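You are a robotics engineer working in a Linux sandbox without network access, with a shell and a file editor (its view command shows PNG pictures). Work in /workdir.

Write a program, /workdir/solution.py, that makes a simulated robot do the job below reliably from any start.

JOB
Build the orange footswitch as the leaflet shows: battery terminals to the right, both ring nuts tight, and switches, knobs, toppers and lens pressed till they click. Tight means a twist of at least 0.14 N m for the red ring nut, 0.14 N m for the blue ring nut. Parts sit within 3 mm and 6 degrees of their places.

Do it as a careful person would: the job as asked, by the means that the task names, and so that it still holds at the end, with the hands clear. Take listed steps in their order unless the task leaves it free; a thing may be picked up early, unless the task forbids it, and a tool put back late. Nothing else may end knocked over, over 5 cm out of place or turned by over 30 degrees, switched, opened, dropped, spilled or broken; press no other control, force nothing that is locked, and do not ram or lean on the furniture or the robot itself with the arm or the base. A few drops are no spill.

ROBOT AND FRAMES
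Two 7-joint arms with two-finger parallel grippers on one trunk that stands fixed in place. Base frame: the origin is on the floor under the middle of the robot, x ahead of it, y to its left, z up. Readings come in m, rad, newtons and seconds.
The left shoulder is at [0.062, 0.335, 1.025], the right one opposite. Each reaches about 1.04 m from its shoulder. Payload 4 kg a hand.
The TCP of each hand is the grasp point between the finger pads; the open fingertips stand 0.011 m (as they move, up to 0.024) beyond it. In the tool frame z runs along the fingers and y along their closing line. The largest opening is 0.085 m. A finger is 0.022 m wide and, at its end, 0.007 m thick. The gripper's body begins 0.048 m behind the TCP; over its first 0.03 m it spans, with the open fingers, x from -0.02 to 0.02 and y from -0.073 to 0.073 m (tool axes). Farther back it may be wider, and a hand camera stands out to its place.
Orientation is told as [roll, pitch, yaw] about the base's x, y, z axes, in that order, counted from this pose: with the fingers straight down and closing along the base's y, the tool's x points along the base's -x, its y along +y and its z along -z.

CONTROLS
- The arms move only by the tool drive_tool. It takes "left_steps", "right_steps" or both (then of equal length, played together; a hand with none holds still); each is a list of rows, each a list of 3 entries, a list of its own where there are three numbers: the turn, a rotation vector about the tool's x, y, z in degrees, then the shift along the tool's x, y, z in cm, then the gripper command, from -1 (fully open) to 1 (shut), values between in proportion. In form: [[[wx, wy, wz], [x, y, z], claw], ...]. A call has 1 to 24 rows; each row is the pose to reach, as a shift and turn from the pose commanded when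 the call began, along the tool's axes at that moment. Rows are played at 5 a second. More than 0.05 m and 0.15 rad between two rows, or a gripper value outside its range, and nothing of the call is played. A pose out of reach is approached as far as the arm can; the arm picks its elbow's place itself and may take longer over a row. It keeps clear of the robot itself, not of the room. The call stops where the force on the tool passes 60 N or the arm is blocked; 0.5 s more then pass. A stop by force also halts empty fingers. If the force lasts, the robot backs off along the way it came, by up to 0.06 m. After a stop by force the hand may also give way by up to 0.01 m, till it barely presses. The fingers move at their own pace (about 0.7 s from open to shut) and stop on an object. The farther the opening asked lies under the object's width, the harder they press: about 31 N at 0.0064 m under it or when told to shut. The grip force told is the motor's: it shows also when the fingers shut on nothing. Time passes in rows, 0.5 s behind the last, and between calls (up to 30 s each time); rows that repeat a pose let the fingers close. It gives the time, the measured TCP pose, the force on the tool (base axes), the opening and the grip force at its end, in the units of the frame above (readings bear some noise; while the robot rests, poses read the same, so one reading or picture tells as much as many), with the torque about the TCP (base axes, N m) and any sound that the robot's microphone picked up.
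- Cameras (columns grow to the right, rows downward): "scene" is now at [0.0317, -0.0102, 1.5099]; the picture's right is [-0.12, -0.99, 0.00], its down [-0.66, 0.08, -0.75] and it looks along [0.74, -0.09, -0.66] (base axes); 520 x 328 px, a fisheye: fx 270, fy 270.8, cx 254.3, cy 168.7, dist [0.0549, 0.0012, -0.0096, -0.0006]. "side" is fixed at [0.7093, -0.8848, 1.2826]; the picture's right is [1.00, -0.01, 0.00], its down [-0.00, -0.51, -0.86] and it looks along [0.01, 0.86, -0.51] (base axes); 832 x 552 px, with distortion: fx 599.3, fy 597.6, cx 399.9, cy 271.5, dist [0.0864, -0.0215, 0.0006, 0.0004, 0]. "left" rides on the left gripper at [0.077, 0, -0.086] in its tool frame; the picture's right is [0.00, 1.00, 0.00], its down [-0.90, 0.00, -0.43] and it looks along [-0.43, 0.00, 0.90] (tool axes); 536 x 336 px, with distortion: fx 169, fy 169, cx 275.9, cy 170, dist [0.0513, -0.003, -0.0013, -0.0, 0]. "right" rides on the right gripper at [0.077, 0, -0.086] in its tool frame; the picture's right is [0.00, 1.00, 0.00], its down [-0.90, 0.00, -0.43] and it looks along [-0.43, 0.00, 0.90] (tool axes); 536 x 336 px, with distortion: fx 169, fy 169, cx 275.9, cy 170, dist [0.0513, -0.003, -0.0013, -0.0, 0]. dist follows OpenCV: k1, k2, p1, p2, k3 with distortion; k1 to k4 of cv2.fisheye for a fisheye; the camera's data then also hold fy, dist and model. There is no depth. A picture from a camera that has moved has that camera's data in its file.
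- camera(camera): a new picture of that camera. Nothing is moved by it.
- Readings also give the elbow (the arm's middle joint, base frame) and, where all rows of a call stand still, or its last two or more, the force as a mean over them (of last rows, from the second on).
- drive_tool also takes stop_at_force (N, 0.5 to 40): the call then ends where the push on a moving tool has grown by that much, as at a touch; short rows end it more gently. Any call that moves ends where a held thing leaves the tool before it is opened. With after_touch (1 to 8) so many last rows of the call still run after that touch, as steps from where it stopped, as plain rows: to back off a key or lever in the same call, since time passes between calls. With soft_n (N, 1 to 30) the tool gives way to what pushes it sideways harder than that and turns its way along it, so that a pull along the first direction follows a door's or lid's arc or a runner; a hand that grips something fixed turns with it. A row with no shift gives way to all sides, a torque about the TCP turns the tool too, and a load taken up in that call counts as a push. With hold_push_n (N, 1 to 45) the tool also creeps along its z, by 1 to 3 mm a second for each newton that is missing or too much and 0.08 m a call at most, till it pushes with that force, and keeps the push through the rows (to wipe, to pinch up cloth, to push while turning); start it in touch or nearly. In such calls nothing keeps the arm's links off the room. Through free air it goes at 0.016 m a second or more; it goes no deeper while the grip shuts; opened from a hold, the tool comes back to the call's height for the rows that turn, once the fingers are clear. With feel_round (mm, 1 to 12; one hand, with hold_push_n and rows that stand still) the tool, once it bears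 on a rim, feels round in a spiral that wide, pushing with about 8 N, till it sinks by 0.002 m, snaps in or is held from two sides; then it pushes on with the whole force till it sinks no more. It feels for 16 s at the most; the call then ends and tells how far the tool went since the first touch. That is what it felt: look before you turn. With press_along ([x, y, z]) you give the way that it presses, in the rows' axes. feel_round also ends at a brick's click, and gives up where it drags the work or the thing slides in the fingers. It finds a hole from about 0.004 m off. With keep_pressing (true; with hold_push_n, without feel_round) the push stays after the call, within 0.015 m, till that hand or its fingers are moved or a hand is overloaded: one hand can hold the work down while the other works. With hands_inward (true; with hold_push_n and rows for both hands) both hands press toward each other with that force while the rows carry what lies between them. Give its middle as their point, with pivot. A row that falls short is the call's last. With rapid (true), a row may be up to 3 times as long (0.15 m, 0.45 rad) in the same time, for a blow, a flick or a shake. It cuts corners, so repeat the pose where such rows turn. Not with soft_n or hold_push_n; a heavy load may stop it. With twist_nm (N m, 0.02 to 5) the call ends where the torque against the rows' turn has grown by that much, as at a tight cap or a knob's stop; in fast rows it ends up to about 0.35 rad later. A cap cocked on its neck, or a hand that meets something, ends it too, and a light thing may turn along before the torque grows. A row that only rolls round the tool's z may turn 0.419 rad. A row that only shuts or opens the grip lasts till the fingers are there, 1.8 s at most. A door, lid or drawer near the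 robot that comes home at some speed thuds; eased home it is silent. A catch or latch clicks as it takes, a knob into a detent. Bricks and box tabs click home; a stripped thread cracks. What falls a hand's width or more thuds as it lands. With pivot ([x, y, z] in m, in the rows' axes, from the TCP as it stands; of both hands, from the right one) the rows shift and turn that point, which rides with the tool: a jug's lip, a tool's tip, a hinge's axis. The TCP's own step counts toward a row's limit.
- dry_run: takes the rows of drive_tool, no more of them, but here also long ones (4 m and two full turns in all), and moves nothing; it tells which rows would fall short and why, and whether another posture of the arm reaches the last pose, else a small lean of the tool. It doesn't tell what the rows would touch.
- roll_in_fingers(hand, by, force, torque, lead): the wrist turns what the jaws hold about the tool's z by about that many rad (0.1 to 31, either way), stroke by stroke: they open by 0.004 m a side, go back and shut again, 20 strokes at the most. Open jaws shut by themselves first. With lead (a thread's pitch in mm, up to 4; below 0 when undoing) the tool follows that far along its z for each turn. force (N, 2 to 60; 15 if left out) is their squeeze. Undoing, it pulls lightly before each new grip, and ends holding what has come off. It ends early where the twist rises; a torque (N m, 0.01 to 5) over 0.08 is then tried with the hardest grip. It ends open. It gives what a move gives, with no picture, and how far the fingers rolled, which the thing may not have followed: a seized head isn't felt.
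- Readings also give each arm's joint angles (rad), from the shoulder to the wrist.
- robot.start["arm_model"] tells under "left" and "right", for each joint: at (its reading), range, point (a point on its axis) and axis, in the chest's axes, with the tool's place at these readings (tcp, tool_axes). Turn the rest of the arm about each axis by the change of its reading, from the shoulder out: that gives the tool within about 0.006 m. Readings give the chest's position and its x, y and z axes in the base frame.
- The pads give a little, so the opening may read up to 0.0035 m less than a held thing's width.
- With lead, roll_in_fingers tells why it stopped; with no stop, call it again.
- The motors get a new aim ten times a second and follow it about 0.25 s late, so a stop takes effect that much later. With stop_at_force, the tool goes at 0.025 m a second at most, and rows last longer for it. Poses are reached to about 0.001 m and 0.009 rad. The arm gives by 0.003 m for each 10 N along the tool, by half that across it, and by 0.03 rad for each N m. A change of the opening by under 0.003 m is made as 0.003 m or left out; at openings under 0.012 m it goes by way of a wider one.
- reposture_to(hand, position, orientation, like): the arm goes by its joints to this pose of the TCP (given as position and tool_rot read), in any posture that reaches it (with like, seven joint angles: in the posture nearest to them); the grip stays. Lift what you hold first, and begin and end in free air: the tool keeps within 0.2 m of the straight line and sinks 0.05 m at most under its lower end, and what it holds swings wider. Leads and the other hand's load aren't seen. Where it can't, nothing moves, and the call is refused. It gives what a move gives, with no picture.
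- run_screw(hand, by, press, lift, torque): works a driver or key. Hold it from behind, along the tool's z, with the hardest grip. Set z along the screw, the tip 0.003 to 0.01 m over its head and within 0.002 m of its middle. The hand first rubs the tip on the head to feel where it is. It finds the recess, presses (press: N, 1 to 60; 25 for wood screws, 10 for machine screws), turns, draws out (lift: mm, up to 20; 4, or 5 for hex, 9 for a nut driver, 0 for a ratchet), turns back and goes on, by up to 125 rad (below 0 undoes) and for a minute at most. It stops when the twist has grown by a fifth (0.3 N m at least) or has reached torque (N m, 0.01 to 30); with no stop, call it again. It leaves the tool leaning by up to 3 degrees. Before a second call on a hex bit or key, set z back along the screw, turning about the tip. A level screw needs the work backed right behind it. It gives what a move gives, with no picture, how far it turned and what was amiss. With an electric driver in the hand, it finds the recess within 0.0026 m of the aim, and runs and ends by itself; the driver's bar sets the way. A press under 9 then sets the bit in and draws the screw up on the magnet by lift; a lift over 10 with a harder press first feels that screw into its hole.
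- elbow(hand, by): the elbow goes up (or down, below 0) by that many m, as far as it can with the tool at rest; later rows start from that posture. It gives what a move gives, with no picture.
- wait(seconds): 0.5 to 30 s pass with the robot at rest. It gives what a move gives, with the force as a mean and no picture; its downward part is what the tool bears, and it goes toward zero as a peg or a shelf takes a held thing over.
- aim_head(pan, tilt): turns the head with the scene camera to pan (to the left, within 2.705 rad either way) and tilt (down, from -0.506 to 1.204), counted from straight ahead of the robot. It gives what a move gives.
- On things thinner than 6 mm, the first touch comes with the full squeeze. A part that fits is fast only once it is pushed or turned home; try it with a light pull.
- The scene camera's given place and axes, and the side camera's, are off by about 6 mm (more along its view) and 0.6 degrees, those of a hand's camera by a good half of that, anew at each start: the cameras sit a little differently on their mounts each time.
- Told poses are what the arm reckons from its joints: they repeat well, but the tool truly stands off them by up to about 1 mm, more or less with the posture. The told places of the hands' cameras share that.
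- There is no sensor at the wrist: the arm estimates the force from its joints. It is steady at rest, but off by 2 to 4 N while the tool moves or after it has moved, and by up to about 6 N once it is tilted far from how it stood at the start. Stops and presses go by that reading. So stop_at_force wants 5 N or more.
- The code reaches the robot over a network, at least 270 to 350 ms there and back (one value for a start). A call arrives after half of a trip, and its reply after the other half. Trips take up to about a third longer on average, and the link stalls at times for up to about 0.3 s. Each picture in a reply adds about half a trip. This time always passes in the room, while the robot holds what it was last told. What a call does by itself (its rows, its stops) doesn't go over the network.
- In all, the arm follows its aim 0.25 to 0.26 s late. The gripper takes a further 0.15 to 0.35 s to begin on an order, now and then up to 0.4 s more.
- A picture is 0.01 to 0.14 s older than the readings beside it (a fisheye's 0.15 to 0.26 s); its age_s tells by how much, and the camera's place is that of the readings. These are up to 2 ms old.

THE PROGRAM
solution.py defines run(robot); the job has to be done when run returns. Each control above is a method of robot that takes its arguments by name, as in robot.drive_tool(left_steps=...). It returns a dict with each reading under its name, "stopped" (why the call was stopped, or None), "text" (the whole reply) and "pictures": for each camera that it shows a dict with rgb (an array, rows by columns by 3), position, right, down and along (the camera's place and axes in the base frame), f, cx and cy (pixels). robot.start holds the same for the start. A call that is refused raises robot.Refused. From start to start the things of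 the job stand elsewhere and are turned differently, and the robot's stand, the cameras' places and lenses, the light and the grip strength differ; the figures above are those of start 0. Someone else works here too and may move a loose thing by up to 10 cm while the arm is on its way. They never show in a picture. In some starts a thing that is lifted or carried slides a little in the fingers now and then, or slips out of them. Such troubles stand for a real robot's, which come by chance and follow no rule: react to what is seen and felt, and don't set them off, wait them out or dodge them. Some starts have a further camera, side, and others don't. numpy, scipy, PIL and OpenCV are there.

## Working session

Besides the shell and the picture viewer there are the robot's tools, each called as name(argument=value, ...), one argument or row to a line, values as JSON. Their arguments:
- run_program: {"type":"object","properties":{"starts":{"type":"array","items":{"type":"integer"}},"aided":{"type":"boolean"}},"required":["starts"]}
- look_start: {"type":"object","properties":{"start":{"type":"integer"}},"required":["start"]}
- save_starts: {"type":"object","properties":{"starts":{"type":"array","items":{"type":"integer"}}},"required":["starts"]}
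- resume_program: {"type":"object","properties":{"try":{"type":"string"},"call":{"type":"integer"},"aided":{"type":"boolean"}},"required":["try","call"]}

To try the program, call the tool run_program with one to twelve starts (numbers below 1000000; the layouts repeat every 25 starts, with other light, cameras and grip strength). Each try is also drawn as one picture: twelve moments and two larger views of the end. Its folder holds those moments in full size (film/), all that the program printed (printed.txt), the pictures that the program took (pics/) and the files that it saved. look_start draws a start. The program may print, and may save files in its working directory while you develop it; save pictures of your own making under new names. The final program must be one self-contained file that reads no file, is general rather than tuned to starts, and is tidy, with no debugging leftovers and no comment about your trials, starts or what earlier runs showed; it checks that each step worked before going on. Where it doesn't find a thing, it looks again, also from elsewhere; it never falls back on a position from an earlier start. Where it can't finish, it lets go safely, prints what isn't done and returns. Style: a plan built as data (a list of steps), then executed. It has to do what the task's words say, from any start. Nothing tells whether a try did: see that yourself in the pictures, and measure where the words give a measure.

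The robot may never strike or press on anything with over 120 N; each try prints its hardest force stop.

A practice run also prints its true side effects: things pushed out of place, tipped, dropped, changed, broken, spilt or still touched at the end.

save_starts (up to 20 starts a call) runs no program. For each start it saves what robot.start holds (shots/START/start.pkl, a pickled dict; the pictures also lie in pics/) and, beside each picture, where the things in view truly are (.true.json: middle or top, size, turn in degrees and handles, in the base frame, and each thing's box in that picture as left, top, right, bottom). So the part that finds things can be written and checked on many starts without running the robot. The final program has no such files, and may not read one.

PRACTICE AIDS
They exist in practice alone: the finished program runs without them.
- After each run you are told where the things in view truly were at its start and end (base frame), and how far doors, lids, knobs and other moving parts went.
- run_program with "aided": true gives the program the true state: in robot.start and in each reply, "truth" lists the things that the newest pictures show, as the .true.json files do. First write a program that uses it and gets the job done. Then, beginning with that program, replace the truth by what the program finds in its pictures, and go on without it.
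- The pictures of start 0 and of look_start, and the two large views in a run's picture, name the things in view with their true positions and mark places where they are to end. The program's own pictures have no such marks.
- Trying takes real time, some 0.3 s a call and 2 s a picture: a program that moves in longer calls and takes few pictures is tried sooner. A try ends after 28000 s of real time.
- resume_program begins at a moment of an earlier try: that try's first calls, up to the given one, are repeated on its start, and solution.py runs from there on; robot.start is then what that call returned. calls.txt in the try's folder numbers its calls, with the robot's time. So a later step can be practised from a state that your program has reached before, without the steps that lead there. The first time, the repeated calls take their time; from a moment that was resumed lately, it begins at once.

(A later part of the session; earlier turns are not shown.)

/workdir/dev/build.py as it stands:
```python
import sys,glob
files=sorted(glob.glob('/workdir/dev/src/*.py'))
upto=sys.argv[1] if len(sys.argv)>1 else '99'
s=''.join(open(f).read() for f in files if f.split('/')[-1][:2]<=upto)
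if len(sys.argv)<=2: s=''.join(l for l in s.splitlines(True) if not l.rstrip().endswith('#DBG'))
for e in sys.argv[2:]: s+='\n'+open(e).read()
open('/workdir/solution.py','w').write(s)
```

```bash
cd /workdir/dev; cat src/80_builder* src/90_main*; cat src/15_shapes*; cat x1.py
```

```text
# ------------------------------------------------------------------ mounting the parts

ATTEMPTS = 8


class Builder(Porter):
    """Carries out the steps of the plan."""

    def bring(self, step):
        """Gets the part into a grip in which it can be mounted and returns that move, or None if the part
        turns out to have fallen onto its seat. A part that was mounted in vain is taken off first."""
        thing, seat, arm = step.thing, step.seat(self.scene.plate), None
        for _ in range(8):
            loose, thing.mounted = not thing.mounted, False
            if loose:
                self.locate(thing, arm)
                if np.linalg.norm((thing.pose - seat)[:3, 3]) < 4 * MM and thing.kind.apart(thing.pose, seat) < ASKEW:
                    return None
            planner = Planner(self.scene, self.arms, step, self.shunned)
            move = planner.first_move(straight=loose)
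            if move is None:
                self.drag(thing)
                raise Setback(f"no grip fits the {thing.name} where it lies")
            if move.place is not None and step.hides and not self.sits_right(step.hides):
                if not self.carry_out(step.hides):
                    raise Setback(f"the {step.hides.thing.name} under it is out of place")
                continue
            print("move", move.arm.hand, brief(move.pick, True), move.place is not None and brief(move.place, True))  #DBG
            arm = move.arm
            self.shunned.append(move.pick)
            if self.pick(thing, move, seen=loose):
                self.shunned.pop()
                arm.rise(0.015 + (0 if loose else step.entry))
                if move.place is not None:
                    return move
                self.put_down(arm, *planner.stop_for(arm))
        raise Setback(f"the {thing.name} couldn't be got into a good grip")

    def insert(self, step, move):
        """Lowers the held part onto its seat, and gives it a firm push if it is one that clicks."""
        arm, load, T, clicks = move.arm, move.arm.load, move.place, step.action == "press"
        for _ in range(3):
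            T = self.tool_for(load, step.seat(arm.plate), T)
            self.travel(arm, shifted(T, min(step.entry + 0.045, 0.09) * EZ))
            self.see_plate(arm, self.see_load(arm))
            T = self.tool_for(load, step.seat(arm.plate), T)
            above = shifted(T, (step.entry + 5 * MM) * EZ)
            if np.linalg.norm(arm.within_reach(above) - above) > MM or angle(T[:3, 2], move.place[:3, 2]) > ASKEW:
                break
            arm.go(above, settle=1)
            fingers = overlap(T[None], gripper_points(round(arm.width / MM)), self.scene.obstacles())[0]
            allowed = max(fingers, 0) + 4 * MM
            state = lambda tag: print(tag, ((inv(step.seat(arm.plate)) @ arm.tool @ load.held)[:3, 3] / MM).round(1), "allowed", round(allowed / MM, 1), np.round(arm.read("contact_force"), 1), self.link.clicked)  #DBG
            state("above")  #DBG
            if arm.touch(T, 7, 8 * MM) > allowed:
                state("rim")  #DBG
                arm.feel_round(PUSH if clicks else 10)
            state("touch")  #DBG
            if clicks and self.link.clicked:
                return
            if arm.tool[2, 3] - T[2, 3] < allowed:
                if clicks:
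                    arm.push()
                    state("push")  #DBG
                return
            arm.rise(above[2, 3] - arm.aim[2, 3])
        self.shunned += [load.origin, move.place]
        raise Setback(f"the {step.thing.name} doesn't go onto its seat")

    def place(self, step):
        """Puts the part on its seat and lets go of it."""
        move = self.bring(step)
        if move:
            self.insert(step, move)
            self.let_go(move.arm)
        step.thing.pose, step.thing.mounted = step.seat(self.scene.plate), True

    def arm_for(self, step):
        """The arm at work, if it reaches the part's seat with its fingers straight down; else the nearer one."""
        T = pose(step.seat(self.scene.plate)[:3, 3] + 0.04 * EZ, tool_axes(np.pi))
        return min(self.arms, key=lambda arm: (not arm.reaches(T), arm.parked, np.linalg.norm(T[:3, 3] - arm.shoulder)))

    def sits_right(self, step):
        """Whether pictures, from a second side if need be, show the part on its seat."""
        thing, arm, views = step.thing, min(self.arms, key=lambda arm: arm.parked), []
        for _ in range(2):
            views.append(self.view_point(arm, thing.pose[:3, 3], views))
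            if thing.kind is not COVER:
                self.see_plate(arm, views[-1])
            seat = step.seat(arm.plate)
            sights = self.scene.witness(thing, seat[:3, 3], views)
            x, _ = fit(lambda x: sights(nudged(seat, x)), [4 * MM] * 3 + [0.07] * 3, (6, 4, 3, 2), 30)
            there, best = score(sights(seat)), score(sights(nudged(seat, x)))
            print("mounted", round(there, 2), round(best, 2), (x[:3] / MM).round(1), np.degrees(x[3:]).round(1)); [NOTE("mounted", q.view, thing, nudged(seat, x), q.free) for q in sights(seat)]; TRUE(thing, seat)  #DBG
            near = np.linalg.norm(x[:3]) < 3 * MM and thing.kind.apart(seat, nudged(seat, x)) < 6 * DEG
            if max(there, best) > max(0.4, score(sights(seat @ spun(np.pi))) - 0.05) and (near or there > best - 0.08):
                return True
        return False

    def press_on_top(self, step):
        """Presses on the part with shut fingers."""
        arm, top = self.arm_for(step), step.thing.kind.corners[:, 2].max()
        T = self.fingertips_at(arm, apply(step.seat(arm.plate), top * EZ), np.pi - arm.side * np.pi / 2, 0)
        self.travel(arm, shifted(T, 0.015 * EZ), 0)
        arm.touch(T, 7, 4 * MM)
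        print("thumb", round((arm.tool - T)[2, 3] / MM, 1))  #DBG
        arm.push()
        print("thumb", round((arm.tool - T)[2, 3] / MM, 1), self.link.clicked)  #DBG
        arm.rise(0.015)

    def tighten(self, step):
        """Turns a ring nut down. Returns whether it is tight: the twist has risen, and it is at the thread's end."""
        arm, height, gap, twisted = self.arm_for(step), 2 * step.thing.kind.middle, np.inf, False
        yaw = np.pi + heading(step.thing.pose[:3, 3] - arm.shoulder) + 1.0

        def tool_at(z, opening):
            foot = apply(arm.plate, step.place - THREAD * EZ)
            return self.fingertips_at(arm, foot + z * EZ, yaw, opening)

        self.travel(arm, shifted(tool_at(height, 0.015), 0.025 * EZ), 0.034)
        self.see_plate(arm, arm.look())
        for _ in range(6):
            top, before = tool_at(height, 0.015), gap
            arm.go(shifted(top, (min(gap, THREAD + 5 * MM) + 5 * MM) * EZ), 0.015, settle=3)
            gap = arm.touch(top, 6, 4 * MM, 1.5 * MM)
            arm.rise(5 * MM)
            print("nut", round(gap / MM, 1), twisted); TRUE(step.thing, step.thing.pose)  #DBG
            if twisted and gap < 2.5 * MM:
                return True
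            if gap > THREAD + 5 * MM or not twisted and gap > max(before - MM, 2.5 * MM):
                break
            way = np.clip(gap + MM, 2 * MM, 4.5 * MM)
            arm.grip(0.034)
            arm.touch(tool_at(max(gap, way) + 1.5 * MM, 0.024), 10)
            if twisted:
                arm.turn_nut(-np.pi)
                arm.grip(0.034)
            twisted = arm.turn_nut(2 * np.pi * way / PITCH)
            arm.grip(0.034)
            arm.rise(height + 5 * MM)
        return False

    def lay(self, step):
        if not (step.thing.mounted and self.sits_right(step)):
            self.place(step)
            if not self.sits_right(step):
                raise Setback(f"the {step.thing.name} doesn't sit right")

    def press(self, step):
        if not self.link.clicked:
            self.place(step)
        for _ in range(2):
            if not self.link.clicked:
                self.press_on_top(step)
        if not self.link.clicked:
            raise Setback(f"the {step.thing.name} hasn't clicked")
        step.thing.pose, step.thing.mounted = step.seat(self.scene.plate), True

    def screw(self, step):
        if not step.thing.mounted:
            self.lay(step)
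        if not self.tighten(step):
            self.place(step)
            raise Setback(f"the {step.thing.name} didn't run down its thread")
        step.thing.pose = shifted(step.seat(self.scene.plate), -THREAD * EZ)

    def carry_out(self, step):
        """Does a step, with a new look at everything after each setback. Returns whether it is done."""
        self.link.clicked, self.shunned = False, []
        while step.setbacks < ATTEMPTS:
            try:
                if self.scene is None:
                    self.get_ready()
                elif step.setbacks:
                    self.free_hands()
                    self.survey()
                self.scene.mirages = []
                getattr(self, step.action)(step)
                return True
            except Exception as setback:
                step.setbacks += 1
                print(f"Setback with the {step.thing.name}: {setback}")
                isinstance(setback, Setback) or print(traceback.format_exc())  #DBG
        return False

    def withdraw(self):
        """Lets go safely and takes the hands clear of the work."""
        for _ in range(3):
            try:
                self.free_hands()
                for arm in self.arms if self.scene else ():
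                    self.park(arm)
                return
            except Exception as setback:
                print(f"Setback while withdrawing: {setback}")


def run(robot):
    plan = make_plan()
    builder = Builder(robot, [step.thing for step in plan])
    while plan and builder.carry_out(plan[0]):
        plan.pop(0)
    builder.withdraw()
    if plan:
        print("Not done:", ", ".join(f"{step.action} the {step.thing.name}" for step in plan))
    else:
        print("The footswitch is built.")


# ------------------------------------------------------------------ the shapes of things (mm)

class Piece:
    """A convex piece of a thing. It has a colour, or is known by its fine detail ("busy"), or is neither."""

    def __init__(self, corners, colour=None, bore=0):
        self.corners, self.colour, self.bore = corners, colour, bore


class Kind:
    """A rigid shape, upright as it goes into the footswitch, with its origin `middle` over its foot.

    It looks the same after each of `spins` turns about its z. `rests` are the ways it can lie, each
    given by the direction in it that then points up. It counts as upright unless
    another rest scores better by `steady`. Some things are supplied on a `stand`.
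    """

    def __init__(self, pieces, middle=0.0, spins=1, rests=(EZ,), steady=0.02, stand=()):
        self.middle, self.spins, self.steady = middle * MM, spins, steady
        self.rests = [unit(up) for up in rests]
        self.stand = [corners - self.middle * EZ for corners in stand]
        self.pieces = [Piece(p.corners - self.middle * EZ, p.colour, p.bore) for p in pieces]
        self.colour = pieces[0].colour
        self.corners = np.vstack([p.corners for p in self.pieces])
        self.radius = np.linalg.norm(self.corners, axis=1).max()
        self.bores = [[barrel((p.bore, z / MM)) for z in (p.corners[:, 2].min(), p.corners[:, 2].max())]
                      if p.bore else [] for p in self.pieces]

    def skin(self):
        return np.vstack([skin(p.corners, max(2 * MM, self.radius / 25)) for p in self.pieces])

    def apart(self, P, Q):
        """The angle between two poses of the shape, leaving out the turns that make no difference."""
        M = P[:3, :3].T @ Q[:3, :3]
        spin = np.arctan2(M[1, 0] - M[0, 1], M[0, 0] + M[1, 1])
        return np.hypot(angle(M[:, 2], EZ), wrap(spin, 2 * np.pi / self.spins))

    def lowest(self, R):
        return (self.corners @ R[2]).min()


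def leaning(degrees):
    return np.array([np.sin(degrees * DEG), 0, np.cos(degrees * DEG)])


def spot(diameter, z, at=(0, 0)):
    return barrel((diameter, z), (diameter, z + 0.05), at=at, sides=12)


def switch(colour):
    return Kind([Piece(box(20.5, 20.5, (0, 18.5)), colour), Piece(box(20.5, 20.5, (18.5, 20.5))),
                 Piece(barrel((11.5, 20.5), (11.5, 35), sides=12), "busy"),
                 Piece(barrel((9, 35), (9, 50), sides=12), "busy")], 10.25, 4, (EZ, EX))


def nut(colour):
    return Kind([Piece(barrel((23.7, 0), (23.7, 8)), colour, bore=12)], 4, 24, (EZ, EX))


def topper(colour):
    return Kind([Piece(barrel((21.6, 8), (21.6, 10.5), (20, 11.5)), colour), Piece(barrel((20, 0), (20, 8)), colour),
                 Piece(spot(11, -0.05), "recess")], 6, 24, (EZ, -EZ, leaning(80)))


SHAFTS = [(-28, 8), (0, 8), (28, 8)]
BUSHINGS = {"red": (-68, 0), "blue": (68, 0)}
LED = (0, -14)

BATTERY = Kind([Piece(np.vstack([box((-24.3, 21.4), 26, (1, 15)), box((-23, 20.5), 23.5, (0, 16.4))]), "green"),
                Piece(box((9.3, 21.4), 25.6, (16.4, 16.45)), "cap"), Piece(box((21.4, 24.5), 19, (5, 12)))],
               8.5, 1, (EZ, -EZ, EY, -EY, EX))
CARD = Kind([Piece(box(86, 44, (0, 1.6)), "green"), Piece(barrel((5.5, 1.6), (5.5, 27), at=LED, sides=8))]
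            + [Piece(barrel((16, 1.6), (16, 13), at=at, sides=12), "busy") for at in SHAFTS]
            + [Piece(barrel((6, 13), (6, 32), at=at, sides=8)) for at in SHAFTS], 0.8,
            stand=[box((x - 4, x + 4), 57, (-8, 0)) for x in (-20, 20)])
COVER = Kind([Piece(np.vstack([box(185, 56.6, (0, 36)), box(182, 53.6, (38.2, 38.3)), box(179, 50.6, (38.9, 39))]),
                    "orange"),
              Piece(spot(6.5, 39, LED), "hole")]
             + [Piece(spot(7.5, 39, at), "hole") for at in SHAFTS]
             + [Piece(spot(13, 39, at), "hole") for at in BUSHINGS.values()], 19.5, 1, (EZ, EY, -EY, -EZ), 0.1)
LID = Kind(COVER.pieces[:1])
WASHER = Kind([Piece(barrel((27, 0), (27, 2)), "white", bore=13)], 1, 24, stand=[box(8, 32, (-8, 0))])
KNOB = Kind([Piece(barrel((19, 0), (19, 16), (17, 18)), "dark"), Piece(barrel((13.4, 18), (13.4, 18.05)), "cap")],
            9, 24, (EZ, -EZ, EX))
LENS = Kind([Piece(barrel((11.8, 0), (12.6, 9), (11, 11), (7, 12.4), (2, 13)), "yellow"),
             Piece(spot(6, -0.05), "recess")], 6.3, 24, (EZ, EX, leaning(117), leaning(155), -EZ))
PLATE = Kind([Piece(box((x - 14, x + 14), 28, (4, 21)), colour) for colour, (x, _) in BUSHINGS.items()])

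# Fixed things around the plate, in its frame: x to the right, y away from the robot, z over the board.
TABLE_DROP, STAND_HEIGHT = 12 * MM, 8 * MM
BOARD = box((-405, 400), (-148, 132), (-12, 0))
FIXTURES = ([box(206, 72, (0, 3))] + [piece.corners for piece in PLATE.pieces]
            + [box(sorted((76 * side, 115 * side)), 96, (0, 9)) for side in (1, -1)]
            + [box(sorted((12 * side, 27 * side)), 33, (0, 13)) for side in (1, -1)]
            + [barrel((8, 0), (8, 31 if y < 0 else 24), at=(x, y), sides=8) for x in (-36, 36) for y in (-14.5, 14.5)])
def extra(b,plan):
    if START%25==20:
        t=plan[0].thing;b.locate(t);arm=b.nearest_arm(t.pose[:3,3]);vs=[]
        for w in (1,1,2):
            v=b.view_point(arm,apply(t.pose,[.022,0,0]),vs[:1] if len(vs)==1 else (),w*t.pose[:3,0]);vs.append(v)
            NOTE('term',v,t,t.pose,v.free);print('term',apply(inv(t.pose),v.eye[:3,3]))
    else:
        step=plan[14];t=step.thing;ex=Bench.examine;flip=[START%50==22]
        def examine(self,thing,arm):
            r=ex(self,thing,arm)
            if r and flip[0] and abs(thing.pose[2,2])<.1:
                flip[0]=False;thing.pose=nudged(thing.pose,[0,0,0,0,0,np.pi]);print('INJECT flip')
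            return r
        Bench.examine=examine
        for k in range(3):
            try:
                b.shunned=[];move=b.bring(step);arm=move.arm
                b.travel(arm,pose([.6,b.scene.plate[1,3]-.2,.80+.015*k],turn((.5*k+.5)*EY*-1*(k<2 and .6 or .3))@arm.aim[:3,:3]))
                b.see_load(arm);print('BROUGHT',k)
                arm.load=None;t.trace=arm.tool[:3,3];arm.grip(.04);arm.rise(.02)
            except Setback as e:
                print('Setback',e);b.free_hands();b.survey()
```

```bash
cd /workdir/dev; python3 build.py; python3 lint.py; cd ../runs; ls -d 030*; cat 030_start197/log.txt | head -80; cat 030_start97/log.txt | head -60
```

```text
undefined set()
once []
attrs stored only set()
long []
blank [] [16]
030_start145
030_start170
030_start172
030_start195
030_start197
030_start45
030_start47
030_start70
030_start72
030_start9022
030_start95
030_start97
calib right 0.86 [ 0.6964 -0.0509  0.7581] -89.92
calib left 0.72 [ 0.6959 -0.0502  0.7568] -89.76
battery (0.8143,0.3003,0.7660) up [-0. -0.  1.] yaw -12
red switch (0.7264,0.3307,0.7677) up [ 1. -0.  0.] yaw -73
blue switch (0.6044,0.3721,0.7574) up [0.99 0.   0.13] yaw 68
card (0.6809,0.1591,0.7663) up [-0.  0.  1.] yaw -90
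cover (0.8463,0.1726,0.7718) up [-0.    0.27  0.96] yaw 92
washer (0.7870,-0.3210,0.7665) up [-0.  0.  1.] yaw 2
washer (0.7880,-0.2408,0.7665) up [-0.  0.  1.] yaw -0
red ring nut (0.6773,-0.1942,0.7615) up [-0.  0.  1.] yaw -10
blue ring nut (0.6046,-0.3193,0.7615) up [-0.  0.  1.] yaw 1
knob (0.6606,-0.3691,0.7665) up [-0.  0.  1.] yaw 0
knob (0.7266,-0.3612,0.7665) up [-0.  0.  1.] yaw 1
knob (0.7790,-0.3611,0.7665) up [-0.  0.  1.] yaw 1
red topper (0.5636,-0.2769,0.7635) up [-0.  0.  1.] yaw -1
blue topper (0.5054,-0.3498,0.7510) up [ 0.  0. -1.] yaw 171
lens (0.5164,-0.3785,0.7525) up [ 0.89  0.   -0.45] yaw 69
examine lens 2 0.96 (0.5160,-0.3784,0.7525) up [ 0.89  0.   -0.45] yaw 60
   TRUE yellow lens [ 0.  -1.3  0.4] tilt 117 117.0 yaw -170.0 59.6 [0.741, 0.763]
examine lens 3 0.97 (0.5161,-0.3784,0.7525) up [ 0.89  0.   -0.45] yaw 62
   TRUE yellow lens [ 0.2 -1.3  0.4] tilt 117 117.0 yaw -170.0 62.1 [0.741, 0.763]
plan cost 10.4 42.5 False
move right (0.520,-0.372,0.776) 242/-20/0 False
hover 0.89 (0.5160,-0.3784,0.7525) up [ 0.89  0.   -0.45] yaw 60 [-0.1  0.   0. ]
wrong width 0.0
examine lens 2 0.02 (0.5160,-0.3784,0.7525) up [ 0.89 -0.   -0.45] yaw 60
seek lens [ 0.52 -0.38  0.76] False
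seek lens [ 0.52 -0.38  0.76] False
seek lens [ 0.56 -0.37  0.76] False
seek lens [ 0.56 -0.53  0.76] False
seek lens [ 0.56 -0.21  0.76] False
seek lens [ 0.7  -0.37  0.76] False
seek lens [ 0.7  -0.53  0.76] False
seek lens [ 0.7  -0.21  0.76] False
seek lens [ 0.84 -0.37  0.76] False
seek lens [ 0.56 -0.05  0.76] False
seek lens [ 0.84 -0.53  0.76] False
seek lens [ 0.84 -0.21  0.76] False
seek lens [ 0.7  -0.05  0.76] False
seek lens [ 0.84 -0.05  0.76] False
seek lens [0.56 0.11 0.76] False
seek lens [0.7  0.11 0.76] False
seek lens [0.84 0.11 0.76] False
seek lens [0.56 0.27 0.76] False
seek lens [0.7  0.27 0.76] False
seek lens [0.84 0.27 0.76] False
seek lens [0.56 0.43 0.76] False
seek lens [0.7  0.43 0.76] False
seek lens [0.84 0.43 0.76] False
Setback the lens isn't to be found
  survey battery (0.8141,0.3005,0.7660) up [-0. -0.  1.] yaw -12
  survey red switch (0.7265,0.3310,0.7677) up [1. 0. 0.] yaw -151
  survey blue switch (0.6043,0.3726,0.7572) up [1.   0.   0.09] yaw 69
  survey card (0.6808,0.1595,0.7663) up [-0.  0.  1.] yaw -90
  survey cover (0.8464,0.1726,0.7718) up [-0.    0.27  0.96] yaw 92
  survey washer (0.7867,-0.2409,0.7689) up [-0.01  0.02  1.  ] yaw 8
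  survey washer (0.7866,-0.3212,0.7688) up [-0.03  0.01  1.  ] yaw -4
  survey red ring nut (0.5938,-0.1589,0.7615) up [-0.  0.  1.] yaw 3
  survey blue ring nut (0.6048,-0.3194,0.7615) up [-0.  0.  1.] yaw 0
  survey knob (0.6606,-0.3693,0.7665) up [-0.  0.  1.] yaw 0
  survey knob (0.7267,-0.3613,0.7665) up [-0.  0.  1.] yaw -4
  survey knob (0.7790,-0.3612,0.7665) up [-0.  0.  1.] yaw -2
  survey red topper (0.5641,-0.2768,0.7635) up [-0.  0.  1.] yaw 1
  survey blue topper (0.5063,-0.3483,0.7510) up [ 0.  0. -1.] yaw 175
  survey lens False
seek lens [ 0.52 -0.38  0.76] False
seek lens [ 0.52 -0.38  0.76] False
seek lens [ 0.56 -0.37  0.76] False
seek lens [ 0.56 -0.53  0.76] False
seek lens [ 0.56 -0.21  0.76] False
seek lens [ 0.7  -0.37  0.76] False
seek lens [ 0.7  -0.53  0.76] False
seek lens [ 0.7  -0.21  0.76] False
seek lens [ 0.84 -0.37  0.76] False
seek lens [ 0.56 -0.05  0.76] False
seek lens [ 0.84 -0.53  0.76] False
seek lens [ 0.84 -0.21  0.76] False
seek lens [ 0.7  -0.05  0.76] False
seek lens [ 0.84 -0.05  0.76] False
seek lens [0.56 0.11 0.76] False
calib right 0.86 [ 0.6961 -0.0503  0.7574] -89.86
calib left 0.8 [ 0.6961 -0.0493  0.757 ] -89.88
battery (0.8140,0.3015,0.7657) up [-0. -0.  1.] yaw -12
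red switch (0.7267,0.3319,0.7675) up [ 1. -0.  0.] yaw -70
blue switch (0.6043,0.3738,0.7569) up [ 0.99 -0.    0.15] yaw 68
card (0.6809,0.1604,0.7660) up [-0.  0.  1.] yaw -90
cover (0.8461,0.1735,0.7716) up [-0.    0.27  0.96] yaw 92
washer (0.7867,-0.3200,0.7662) up [-0.  0.  1.] yaw 2
washer (0.7872,-0.2397,0.7662) up [-0.  0.  1.] yaw 2
red ring nut (0.6773,-0.1932,0.7612) up [-0.  0.  1.] yaw 2
blue ring nut (0.6047,-0.3186,0.7612) up [-0.  0.  1.] yaw -1
knob (0.7787,-0.3600,0.7662) up [-0.  0.  1.] yaw 2
knob (0.7265,-0.3602,0.7662) up [-0.  0.  1.] yaw -4
knob (0.6606,-0.3684,0.7662) up [-0.  0.  1.] yaw -2
red topper (0.5645,-0.2758,0.7633) up [ 0. -0.  1.] yaw 1
blue topper (0.5064,-0.3487,0.7507) up [ 0.  0. -1.] yaw 180
lens (0.5166,-0.3777,0.7515) up [1. 0. 0.] yaw -112
examine lens 2 0.94 (0.5159,-0.3779,0.7522) up [ 0.89  0.   -0.45] yaw 59
   TRUE yellow lens [-0.  -0.8  0.2] tilt 117 117.0 yaw -170.0 58.9 [0.741, 0.763]
examine lens 3 0.95 (0.5159,-0.3778,0.7522) up [ 0.89  0.   -0.45] yaw 60
   TRUE yellow lens [-0.1 -0.7  0.2] tilt 117 117.0 yaw -170.0 59.6 [0.741, 0.763]
plan cost 7.8 39.9 False
move right (0.520,-0.371,0.773) 240/-20/0 False
hover 0.9 (0.5159,-0.3779,0.7522) up [ 0.89  0.   -0.45] yaw 59 [ 0.  -0.1  0. ]
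  call 58 stopped in row 1 (right hand): the held thing left the tool; the commanded pose is now the measured one []
wrong width 0.0
examine lens 2 0.0 False
examine lens 2 0.85 (0.5271,-0.3921,0.7515) up [1. 0. 0.] yaw -120
examine lens 3 0.92 (0.5271,-0.3921,0.7515) up [1. 0. 0.] yaw -120
plan cost 14.2 32.6 False
move right (0.535,-0.378,0.771) 60/60/0 False
hover 0.82 (0.5272,-0.3921,0.7515) up [1. 0. 0.] yaw -119 [ 0.1 -0.   0. ]
Setback the fingers met something at the lens
  survey battery (0.8141,0.3013,0.7657) up [-0. -0.  1.] yaw -12
  survey red switch (0.7265,0.3318,0.7675) up [ 1. -0.  0.] yaw -90
  survey blue switch (0.6044,0.3736,0.7571) up [0.99 0.02 0.12] yaw 62
  survey card (0.6811,0.1608,0.7660) up [-0.  0.  1.] yaw -90
  survey cover (0.8461,0.1735,0.7714) up [-0.    0.26  0.97] yaw 92
  survey washer (0.7869,-0.2401,0.7662) up [-0.  0.  1.] yaw 4
  survey washer (0.7869,-0.3201,0.7662) up [-0.  0.  1.] yaw -2
  survey red ring nut (0.6774,-0.1933,0.7612) up [-0.  0.  1.] yaw -1
  survey blue ring nut (0.6049,-0.3188,0.7612) up [-0.  0.  1.] yaw -6
  survey knob (0.7789,-0.3602,0.7662) up [-0.  0.  1.] yaw -0
  survey knob (0.7267,-0.3604,0.7662) up [-0.  0.  1.] yaw -7
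  survey knob (0.6607,-0.3686,0.7662) up [-0.  0.  1.] yaw -1
  survey red topper (0.5649,-0.2759,0.7633) up [-0.  0.  1.] yaw 3
  survey blue topper (0.5059,-0.3469,0.7507) up [ 0.  0. -1.] yaw -175
  survey lens (0.5276,-0.3924,0.7515) up [1. 0. 0.] yaw -117
examine lens 2 0.84 (0.5269,-0.3921,0.7515) up [1. 0. 0.] yaw -118
examine lens 3 0.93 (0.5270,-0.3920,0.7515) up [1. 0. 0.] yaw -119
plan cost 14.2 32.7 False
move right (0.535,-0.377,0.771) 61/60/0 False
hover 0.84 (0.5269,-0.3919,0.7515) up [1. 0. 0.] yaw -121 [-0.1  0.2  0. ]
grip 12.8 [-0.3  0.   0.1] [ 0.  -0.3  0. ]
stop (0.599,-0.228,0.784) 270/-30/0
in hand 0.63 0.63 [-0.2 -0.   1.8] [ 0.  1. -0.] 12.8 [0.63]
examine lens 2 0.96 (0.5975,-0.2462,0.7636) up [-0.  0.  1.] yaw -5
plan cost 0.0 0.1 True
move right (0.597,-0.246,0.784) 85/0/0 (0.682,-0.050,0.827) 90/0/0
hover 0.94 (0.5975,-0.2462,0.7636) up [-0.  0.  1.] yaw -7 [ 0. -0.  0.]
```

```bash
cd /workdir/runs; ls 030_start197 030_start197/film | head -50; sed -n 50,62p 030_start197/calls.txt | cut -c1-400; grep -n "" 030_start197/replies.txt | sed -n 1,5p | cut -c1-300; cd ../dev; python3 nv.py 030_start197 hover lens
```

```text
030_start197:
calls.txt
film
film.png
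log.txt
notes.pkl
pics
printed.txt
replies.txt
solution.py
state0.pkl
views.pkl

030_start197/film:
00_0s.png
01_29s.png
02_57s.png
03_122s.png
04_164s.png
05_206s.png
06_264s.png
07_334s.png
08_432s.png
09_601s.png
10_746s.png
11_887s.png
50 127.2 s drive_tool
51 127.6 s camera
52 134.6 s drive_tool
53 134.9 s camera
54 136.6 s drive_tool
55 138.2 s drive_tool
56 139.8 s drive_tool
57 141.3 s drive_tool
58 142.9 s drive_tool
59 147.4 s drive_tool
60 147.7 s camera
61 152.4 s drive_tool
62 154.1 s elbow
1:1  left_steps=3 |t 1.4 [0.6395, 0.1468, 0.9501] [0.0, 0.005, -0.002] [-1.9, 0.2, -0.4] [0.04, -0.17, 0.03] 0.0853 0.0 [0.3811, 0.32, 1.2972] [0.052, 0.878, -0.642, 0.949, 0.48, 1.447, 2.578]
2:2  right_steps=6 |t 3.4 [0.6398, -0.3072, 0.9503] [0.0, 0.004, 0.0] [1.0, -0.9, -0.6] [0.09, 0.11, -0.01] 0.0853 0.9 [0.375, -0.4751, 1.2629] [-0.405, 0.983, -1.175, 1.086, 0.873, 1.546, 2.592]
3:3  left_steps=22 |t 8.6 [0.6593, 0.2654, 0.9111] [0.004, 0.004, 3.005] [-1.1, -1.4, -1.3] [0.29, -0.23, 0.04] 0.0853 0.1 [0.3607, 0.3009, 1.3169] [0.113, 0.801, 0.023, 1.08, -0.019, 1.257, 0.044]
4:4  left_steps=1 |t 9.6 [0.6601, 0.2702, 0.9099] [0.002, 0.003, -3.14] [-1.3, -0.5, -0.2] [0.11, -0.25, -0.06] 0.0853 0.0 [0.3609, 0.299, 1.317] [0.12, 0.803, 0.054, 1.082, -0.044, 1.253, -0.072]
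5:5  right_steps=22 |t 14.9 [0.6596, -0.2722, 0.9116] [-0.003, 0.0, -3.007] [0.5, -1.1, -0.9] [0.08, -0.04, -0.08] 0.0853 0.1 [0.374, -0.3782, 1.301] [-0.131, 0.862, -0.517, 1.063, 0.396, 1.307, -0.195]
```

```bash
cd /workdir/runs; for s in 47 72 97 172 9022; do echo == $s; grep -v "survey\|^seek" 030_start$s/log.txt | sed -n '18,70p' | grep -v TRUE | cut -c1-150; done
```

```text
== 47
examine lens 2 0.91 (0.5158,-0.3781,0.7525) up [ 0.89  0.   -0.45] yaw 63
examine lens 3 0.96 (0.5157,-0.3781,0.7525) up [ 0.89  0.   -0.45] yaw 63
plan cost 8.0 40.1 False
move right (0.519,-0.372,0.773) 63/20/0 False
hover 0.99 (0.5157,-0.3783,0.7525) up [ 0.89  0.   -0.45] yaw 62 [-0.1 -0.2  0. ]
grip 12.8 [ 0. -0.  0.] [ 0.  -0.7  0. ]
stop (0.598,-0.214,0.785) 90/-7/0
in hand 0.59 0.6 [-0.1 -0.   0.4] [-0.  -0.1  0. ] 12.8 [0.92]
   truth yellow lens [ 0.  -0.1 -1.5] tilt 91 90.0 yaw -179.0 3.6
examine lens 2 0.99 (0.5987,-0.2130,0.7638) up [1. 0. 0.] yaw -89
plan cost 6.1 22.9 False
move right (0.598,-0.196,0.781) 91/60/0 False
hover 0.9 (0.5987,-0.2130,0.7638) up [1. 0. 0.] yaw -89 [0. 0. 0.]
grip 12.8 [-0.2  0.   0.1] [ 0.  -0.4  0. ]
stop (0.598,-0.194,0.784) 270/-30/0
in hand 0.48 0.49 [-0.7  0.2  0.1] [ 0.  1. -0.] 12.8 [0.49]
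   truth yellow lens [ 0.5 -2.6  0.6] tilt 4 1.0 yaw -72.0 89.9
examine lens 2 0.91 (0.5986,-0.2102,0.7638) up [-0.  0.  1.] yaw -2
plan cost 0.0 0.1 True
move right (0.599,-0.210,0.784) 163/0/0 (0.682,-0.051,0.827) 165/0/0
hover 0.9 (0.5986,-0.2102,0.7638) up [-0.  0.  1.] yaw -3 [0. 0. 0.]
grip 12.8 [ 0. -0.  0.] [ 0.  -0.2  0. ]
in hand 0.88 0.88 [ 0.1 -0.   0.6] [-0.  -0.1 -0. ] 12.8 [1.23]
   truth yellow lens [ 0.3 -0.5 -0.4] tilt 17 16.9 yaw -73.0 -2.1
BROUGHT 0
examine lens 2 0.94 (0.6086,-0.2510,0.7638) up [-0.  0.  1.] yaw 6
plan cost 0.0 0.0 True
move right (0.609,-0.251,0.784) 96/0/0 (0.682,-0.051,0.827) 105/0/0
hover 0.92 (0.6086,-0.2509,0.7638) up [-0.  0.  1.] yaw 11 [0. 0. 0.]
grip 12.8 [ 0.2 -0.  -0. ] [ 0.  -0.4  0. ]
in hand 0.88 0.88 [0.1 0.  0. ] [ 0.   0.1 -0. ] 12.8 [1.28]
   truth yellow lens [ 0.9 -0.6 -0.6] tilt 34 34.4 yaw -76.0 7.5
BROUGHT 1
  call 152 n: row 15 (row 15: joint 7 at its end (1 is at the shoulder); short by 0.001 m and 0.105 rad) []
Setback the right arm was stopped: out of reach, approached as far as the arm can: row 15 (row 15: joint 7 at its end (1 is at the shoulder); short by
  call 155 n: row 3 (row 3: joint 7 at its end (1 is at the shoulder); short by 0.016 m and 0.14 rad) []
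Traceback (most recent call last):
  File "solution.py", line 2057, in extra
    b.shunned=[];move=b.bring(step);arm=move.arm
                      ~~~~~~~^^^^^^
  File "solution.py", line 1753, in bring
    self.locate(thing, arm)
    ~~~~~~~~~~~^^^^^^^^^^^^
  File "solution.py", line 1540, in locate
    if self.examine(thing, arm or self.nearest_arm(thing.pose[:3, 3])):
       ~~~~~~~~~~~~^^^^^^^^^^^^^^^^^^^^^^^^^^^^^^^^^^^^^^^^^^^^^^^^^^^
  File "solution.py", line 2050, in examine
    r=ex(self,thing,arm)
== 72
examine lens 2 0.96 (0.5147,-0.3784,0.7514) up [ 0.89  0.   -0.45] yaw 62
examine lens 3 0.96 (0.5148,-0.3786,0.7514) up [ 0.89  0.   -0.45] yaw 65
plan cost 9.2 40.3 False
move right (0.519,-0.370,0.771) 245/-27/0 False
hover 0.82 (0.5148,-0.3790,0.7514) up [ 0.89  0.   -0.45] yaw 66 [-0.  -0.3  0. ]
grip 12.9 [-0.   0.   0.3] [0.  0.3 0. ]
stop (0.597,-0.212,0.786) 270/0/0
in hand 0.81 0.83 [-0.4  0.  -1.1] [-0.  0. -0.] 12.9 [1.23]
   truth yellow lens [-0.4 -3.4 -1.5] tilt 90 90.0 yaw 179.0 162.6
examine lens 2 0.86 (0.5968,-0.2096,0.7626) up [1. 0. 0.] yaw -94
INJECT flip
plan cost 6.3 23.2 False
move right (0.596,-0.226,0.779) 266/60/0 False
hover 0.77 (0.5967,-0.2102,0.7626) up [1. 0. 0.] yaw 92 [-0.1 -0.7  0. ]
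grip 12.0 [-0.1  0.   0.1] [ 0.  -0.4  0. ]
stop (0.598,-0.155,0.783) 270/-30/0
in hand 0.44 0.44 [0. 0. 0.] [0. 0. 0.] 12.0 [0.44]
   truth yellow lens [-0.5 -2.4  3.7] tilt 177 0.0 yaw -113.0 90.1
examine lens 2 0.63 (0.5989,-0.1705,0.7634) up [ 0.42  0.   -0.91] yaw -112
examine lens 3 0.66 (0.5974,-0.1705,0.7630) up [ 0.  0. -1.] yaw -180
plan cost 3.0 41.1 False
move right (0.612,-0.174,0.784) 165/-24/0 False
hover 0.7 (0.5992,-0.1708,0.7630) up [ 0.  0. -1.] yaw -176 [ 1.8 -0.3  0. ]
grip 12.9 [-0.2 -0.   0.1] [0.  0.6 0. ]
stop (0.606,-0.191,0.777) 292/66/0
in hand 0.84 1.0 [-0.9  0.1 -1.8] [-0.   0.3  0. ] 12.9 [1.4]
   truth yellow lens [-0.6 -1.5  2. ] tilt 90 89.7 yaw 21.0 23.5
examine lens 2 0.92 (0.5983,-0.1716,0.7626) up [1. 0. 0.] yaw -71
plan cost 6.4 23.1 False
move right (0.593,-0.156,0.779) 109/60/0 False
hover 0.82 (0.5983,-0.1716,0.7626) up [1. 0. 0.] yaw -70 [ 0. -0.  0.]
grip 12.9 [-0. -0.  0.] [ 0.  -0.4  0. ]
stop (0.597,-0.154,0.783) 270/-30/0
in hand 0.6 0.59 [0.3 0.  1. ] [ 0.  0. -0.] 12.9 [0.59]
   truth yellow lens [ 0.2 -3.5  0.2] tilt 3 0.3 yaw -161.0 90.1
examine lens 2 0.86 (0.5973,-0.1686,0.7627) up [-0.  0.  1.] yaw -1
examine lens 3 0.89 (0.5974,-0.1685,0.7627) up [-0.  0.  1.] yaw -1
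plan cost 0.0 0.0 True
move right (0.597,-0.168,0.783) 74/0/0 (0.682,-0.051,0.826) 75/0/0
hover 0.89 (0.5974,-0.1685,0.7627) up [-0.  0.  1.] yaw -2 [ 0.1 -0.1  0. ]
grip 12.9 [-0.2  0.   0. ] [0.  0.4 0. ]
in hand 0.7 0.76 [-1.1  0.1 -1. ] [ 0. -1. -0.] 12.9 [0.76]
   truth yellow lens [-0.6  0.1 -1.3] tilt 19 17.4 yaw -162.0 -0.9
BROUGHT 0
examine lens 2 0.92 (0.6074,-0.2506,0.7627) up [-0.  0.  1.] yaw -11
== 97
examine lens 2 0.94 (0.5159,-0.3779,0.7522) up [ 0.89  0.   -0.45] yaw 59
examine lens 3 0.95 (0.5159,-0.3778,0.7522) up [ 0.89  0.   -0.45] yaw 60
plan cost 7.8 39.9 False
move right (0.520,-0.371,0.773) 240/-20/0 False
hover 0.9 (0.5159,-0.3779,0.7522) up [ 0.89  0.   -0.45] yaw 59 [ 0.  -0.1  0. ]
  call 58 stopped in row 1 (right hand): the held thing left the tool; the commanded pose is now the measured one []
wrong width 0.0
examine lens 2 0.0 False
examine lens 2 0.85 (0.5271,-0.3921,0.7515) up [1. 0. 0.] yaw -120
examine lens 3 0.92 (0.5271,-0.3921,0.7515) up [1. 0. 0.] yaw -120
plan cost 14.2 32.6 False
move right (0.535,-0.378,0.771) 60/60/0 False
hover 0.82 (0.5272,-0.3921,0.7515) up [1. 0. 0.] yaw -119 [ 0.1 -0.   0. ]
Setback the fingers met something at the lens
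examine lens 2 0.84 (0.5269,-0.3921,0.7515) up [1. 0. 0.] yaw -118
examine lens 3 0.93 (0.5270,-0.3920,0.7515) up [1. 0. 0.] yaw -119
plan cost 14.2 32.7 False
move right (0.535,-0.377,0.771) 61/60/0 False
hover 0.84 (0.5269,-0.3919,0.7515) up [1. 0. 0.] yaw -121 [-0.1  0.2  0. ]
grip 12.8 [-0.3  0.   0.1] [ 0.  -0.3  0. ]
stop (0.599,-0.228,0.784) 270/-30/0
in hand 0.63 0.63 [-0.2 -0.   1.8] [ 0.  1. -0.] 12.8 [0.63]
examine lens 2 0.96 (0.5975,-0.2462,0.7636) up [-0.  0.  1.] yaw -5
plan cost 0.0 0.1 True
move right (0.597,-0.246,0.784) 85/0/0 (0.682,-0.050,0.827) 90/0/0
hover 0.94 (0.5975,-0.2462,0.7636) up [-0.  0.  1.] yaw -7 [ 0. -0.  0.]
grip 12.8 [-0.1  0.  -0. ] [0.  0.3 0. ]
in hand 0.8 0.8 [-0.1 -0.  -0.1] [ 0. -0. -0.] 12.8 [1.2]
BROUGHT 1
  call 188 n: row 17 (row 17: joint 7 at its end (1 is at the shoulder); short by 0.001 m and 0.122 rad) []
Setback the right arm was stopped: out of reach, approached as far as the arm can: row 17 (row 17: joint 7 at its end (1 is at the shoulder); short by
  call 191 n: row 3 (row 3: joint 7 at its end (1 is at the shoulder); short by 0.016 m and 0.14 rad) []
Traceback (most recent call last):
  File "solution.py", line 2057, in extra
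    b.shunned=[];move=b.bring(step);arm=move.arm
                      ~~~~~~~^^^^^^
  File "solution.py", line 1753, in bring
    self.locate(thing, arm)
    ~~~~~~~~~~~^^^^^^^^^^^^
  File "solution.py", line 1540, in locate
    if self.examine(thing, arm or self.nearest_arm(thing.pose[:3, 3])):
       ~~~~~~~~~~~~^^^^^^^^^^^^^^^^^^^^^^^^^^^^^^^^^^^^^^^^^^^^^^^^^^^
  File "solution.py", line 2050, in examine
    r=ex(self,thing,arm)
  File "solution.py", line 1517, in examine
    views.append(self.view_point(arm, point, views))
                 ~~~~~~~~~~~~~~~^^^^^^^^^^^^^^^^^^^
  File "solution.py", line 1460, in view_point
    self.travel(arm, self.vantage(arm, point, earlier, side), WIDEST)
    ~~~~~~~~~~~^^^^^^^^^^^^^^^^^^^^^^^^^^^^^^^^^^^^^^^^^^^^^^^^^^^^^^
  File "solution.py", line 1408, in travel
== 172
examine lens 2 0.95 (0.5147,-0.3787,0.7523) up [ 0.89  0.   -0.45] yaw 58
examine lens 3 0.96 (0.5148,-0.3785,0.7523) up [ 0.89  0.   -0.45] yaw 64
plan cost 7.8 39.9 False
move right (0.518,-0.372,0.773) 244/-20/0 False
hover 0.9 (0.5149,-0.3786,0.7523) up [ 0.89  0.   -0.45] yaw 64 [ 0.1 -0.1  0. ]
grip 12.9 [-0. -0.  0.] [ 0.  -0.2  0. ]
stop (0.598,-0.214,0.785) 270/7/0
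in hand 0.81 0.81 [-0.1  0.   0.8] [ 0.  -0.3 -0. ] 12.9 [1.14]
   truth yellow lens [-0.6 -1.6 -0.3] tilt 90 90.4 yaw -178.0 69.9
examine lens 2 0.89 (0.5985,-0.2113,0.7636) up [1. 0. 0.] yaw -87
INJECT flip
plan cost 6.2 23.0 False
move right (0.599,-0.228,0.780) 273/60/0 False
hover 0.78 (0.5986,-0.2130,0.7636) up [1. 0. 0.] yaw 92 [ 0.1 -1.7  0. ]
grip 12.3 [ 0.2 -0.  -0.1] [0.  0.2 0. ]
stop (0.598,-0.194,0.784) 270/-30/0
in hand 0.37 0.37 [ 0.3 -0.   2.5] [ 0.   0.8 -0. ] 12.3 [0.37]
   truth yellow lens [ 0.1 -3.7  1.5] tilt 177 0.9 yaw -112.0 89.8
examine lens 2 0.79 (0.5969,-0.2095,0.7643) up [ 0.42  0.   -0.91] yaw -117
examine lens 3 0.84 (0.5974,-0.2087,0.7643) up [ 0.42  0.   -0.91] yaw -115
plan cost 2.1 40.3 False
move right (0.595,-0.213,0.790) 65/1/0 False
hover 0.92 (0.5975,-0.2086,0.7643) up [ 0.42  0.   -0.91] yaw -114 [0.1 0.1 0. ]
grip 13.2 [-0.2 -0.   0.1] [0.  0.6 0. ]
stop (0.606,-0.191,0.778) 293/66/1
in hand 0.8 0.88 [0.3 0.1 0.6] [ 0.  -0.1 -0. ] 12.9 [1.28]
   truth yellow lens [-0.9 -1.6  1.1] tilt 114 90.1 yaw 124.0 100.1
examine lens 2 0.79 (0.5969,-0.1717,0.7643) up [ 0.89  0.   -0.45] yaw 108
examine lens 3 0.92 (0.5970,-0.1717,0.7643) up [ 0.89  0.   -0.45] yaw 108
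plan cost 1.7 32.3 False
move left (0.595,-0.165,0.785) 108/20/0 False
hover 1.02 (0.5983,-0.1717,0.7643) up [ 0.89  0.   -0.45] yaw 110 [1.3 0.  0. ]
grip 13.2 [ 0.  -0.   0.1] [ 0.  -0.5  0. ]
stop (0.598,-0.168,0.785) 270/-7/0
in hand 0.66 0.65 [ 0.1 -0.1  1.4] [-0.  -0.1  0. ] 13.2 [0.87]
   truth yellow lens [-0.2 -2.6 -2.5] tilt 88 90.2 yaw 38.0 -53.0
examine lens 2 0.86 (0.6004,-0.1700,0.7643) up [ 0.89  0.   -0.45] yaw 176
examine lens 3 0.85 (0.6006,-0.1696,0.7636) up [1. 0. 0.] yaw 87
examine lens 4 0.85 (0.6006,-0.1698,0.7636) up [1. 0. 0.] yaw 91
plan cost 6.1 22.7 False
move right (0.601,-0.186,0.780) 271/60/0 False
hover 0.92 (0.6001,-0.1689,0.7636) up [1. 0. 0.] yaw 89 [-0.5  1.   0. ]
grip 12.9 [-0.1 -0.   0. ] [0.  0.2 0. ]
== 9022
examine lens 2 0.96 (0.5148,-0.3778,0.7518) up [ 0.89  0.   -0.45] yaw 61
examine lens 3 0.97 (0.5149,-0.3777,0.7518) up [ 0.89  0.   -0.45] yaw 64
plan cost 9.2 40.3 False
move right (0.519,-0.369,0.772) 244/-27/0 False
hover 0.82 (0.5151,-0.3780,0.7518) up [ 0.89  0.   -0.45] yaw 65 [ 0.2 -0.2  0. ]
grip 12.4 [0.  0.  0.1] [ 0.  -0.2  0. ]
stop (0.599,-0.212,0.787) 270/0/0
in hand 0.84 0.83 [-0.3 -0.  -0.1] [-0.  -0.1  0. ] 12.4 [1.23]
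   truth yellow lens [-1.  -0.8 -0.4] tilt 91 90.3 yaw 180.0 91.5
examine lens 2 0.92 (0.5967,-0.2113,0.7631) up [1. 0. 0.] yaw -88
INJECT flip
plan cost 6.2 23.1 False
move right (0.597,-0.228,0.780) 272/60/0 False
hover 0.7 (0.5968,-0.2130,0.7631) up [1. 0. 0.] yaw 92 [ 0.1 -1.7  0. ]
grip 12.1 [ 0.2  0.  -0.1] [0.  0.2 0. ]
stop (0.599,-0.194,0.784) 270/-30/0
in hand 0.36 0.37 [ 0.1 -0.   2.3] [-0.  1.  0.] 12.1 [0.37]
   truth yellow lens [-0.4 -1.7  1.8] tilt 179 0.9 yaw -111.0 90.3
examine lens 2 0.9 (0.5974,-0.2079,0.7635) up [ 0.  0. -1.] yaw 179
examine lens 3 0.92 (0.5976,-0.2077,0.7635) up [ 0.  0. -1.] yaw -175
plan cost 3.2 41.4 False
move right (0.588,-0.219,0.785) 50/-24/0 False
hover 0.95 (0.5977,-0.2077,0.7635) up [ 0.  0. -1.] yaw -177 [ 0.1 -0.   0. ]
grip 12.4 [-0.1 -0.   0. ] [ 0.  -0.1  0. ]
stop (0.607,-0.190,0.778) 293/66/0
in hand 0.99 0.96 [-0.3 -0.  -0.5] [ 0.   0.1 -0. ] 12.1 [1.36]
   truth yellow lens [-0.7  0.7 -0.1] tilt 90 89.9 yaw -157.0 23.1
examine lens 2 0.93 (0.5991,-0.1717,0.7631) up [1. 0. 0.] yaw -68
plan cost 6.5 23.1 False
move right (0.593,-0.156,0.780) 112/60/0 False
hover 0.86 (0.5991,-0.1717,0.7631) up [1. 0. 0.] yaw -68 [0. 0. 0.]
grip 12.8 [-0.3  0.   0.1] [0.  0.3 0. ]
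stop (0.598,-0.154,0.784) 270/-30/0
in hand 0.42 0.34 [ 0.4 -0.2  2.9] [ 0.  1. -0.] 12.8 [0.34]
   truth yellow lens [-0.3 -2.8 -2.8] tilt 5 0.8 yaw 70.0 90.4
examine lens 2 0.91 (0.5980,-0.1688,0.7632) up [-0.  0.  1.] yaw 0
examine lens 3 0.93 (0.5978,-0.1688,0.7632) up [-0.  0.  1.] yaw 2
plan cost 0.0 0.0 True
move right (0.598,-0.169,0.784) 77/0/0 (0.682,-0.050,0.827) 75/0/0
hover 0.91 (0.5978,-0.1686,0.7632) up [-0.  0.  1.] yaw 3 [0.  0.2 0. ]
grip 12.8 [-0.1 -0.  -0. ] [0.  0.1 0. ]
in hand 0.8 0.8 [0. 0. 0.] [0. 0. 0.] 12.8 [0.8]
   truth yellow lens [ 0.   0.1 -0.3] tilt 17 17.0 yaw 70.0 2.1
BROUGHT 0
examine lens 2 0.94 (0.6088,-0.2505,0.7632) up [-0.  0.  1.] yaw 2
```

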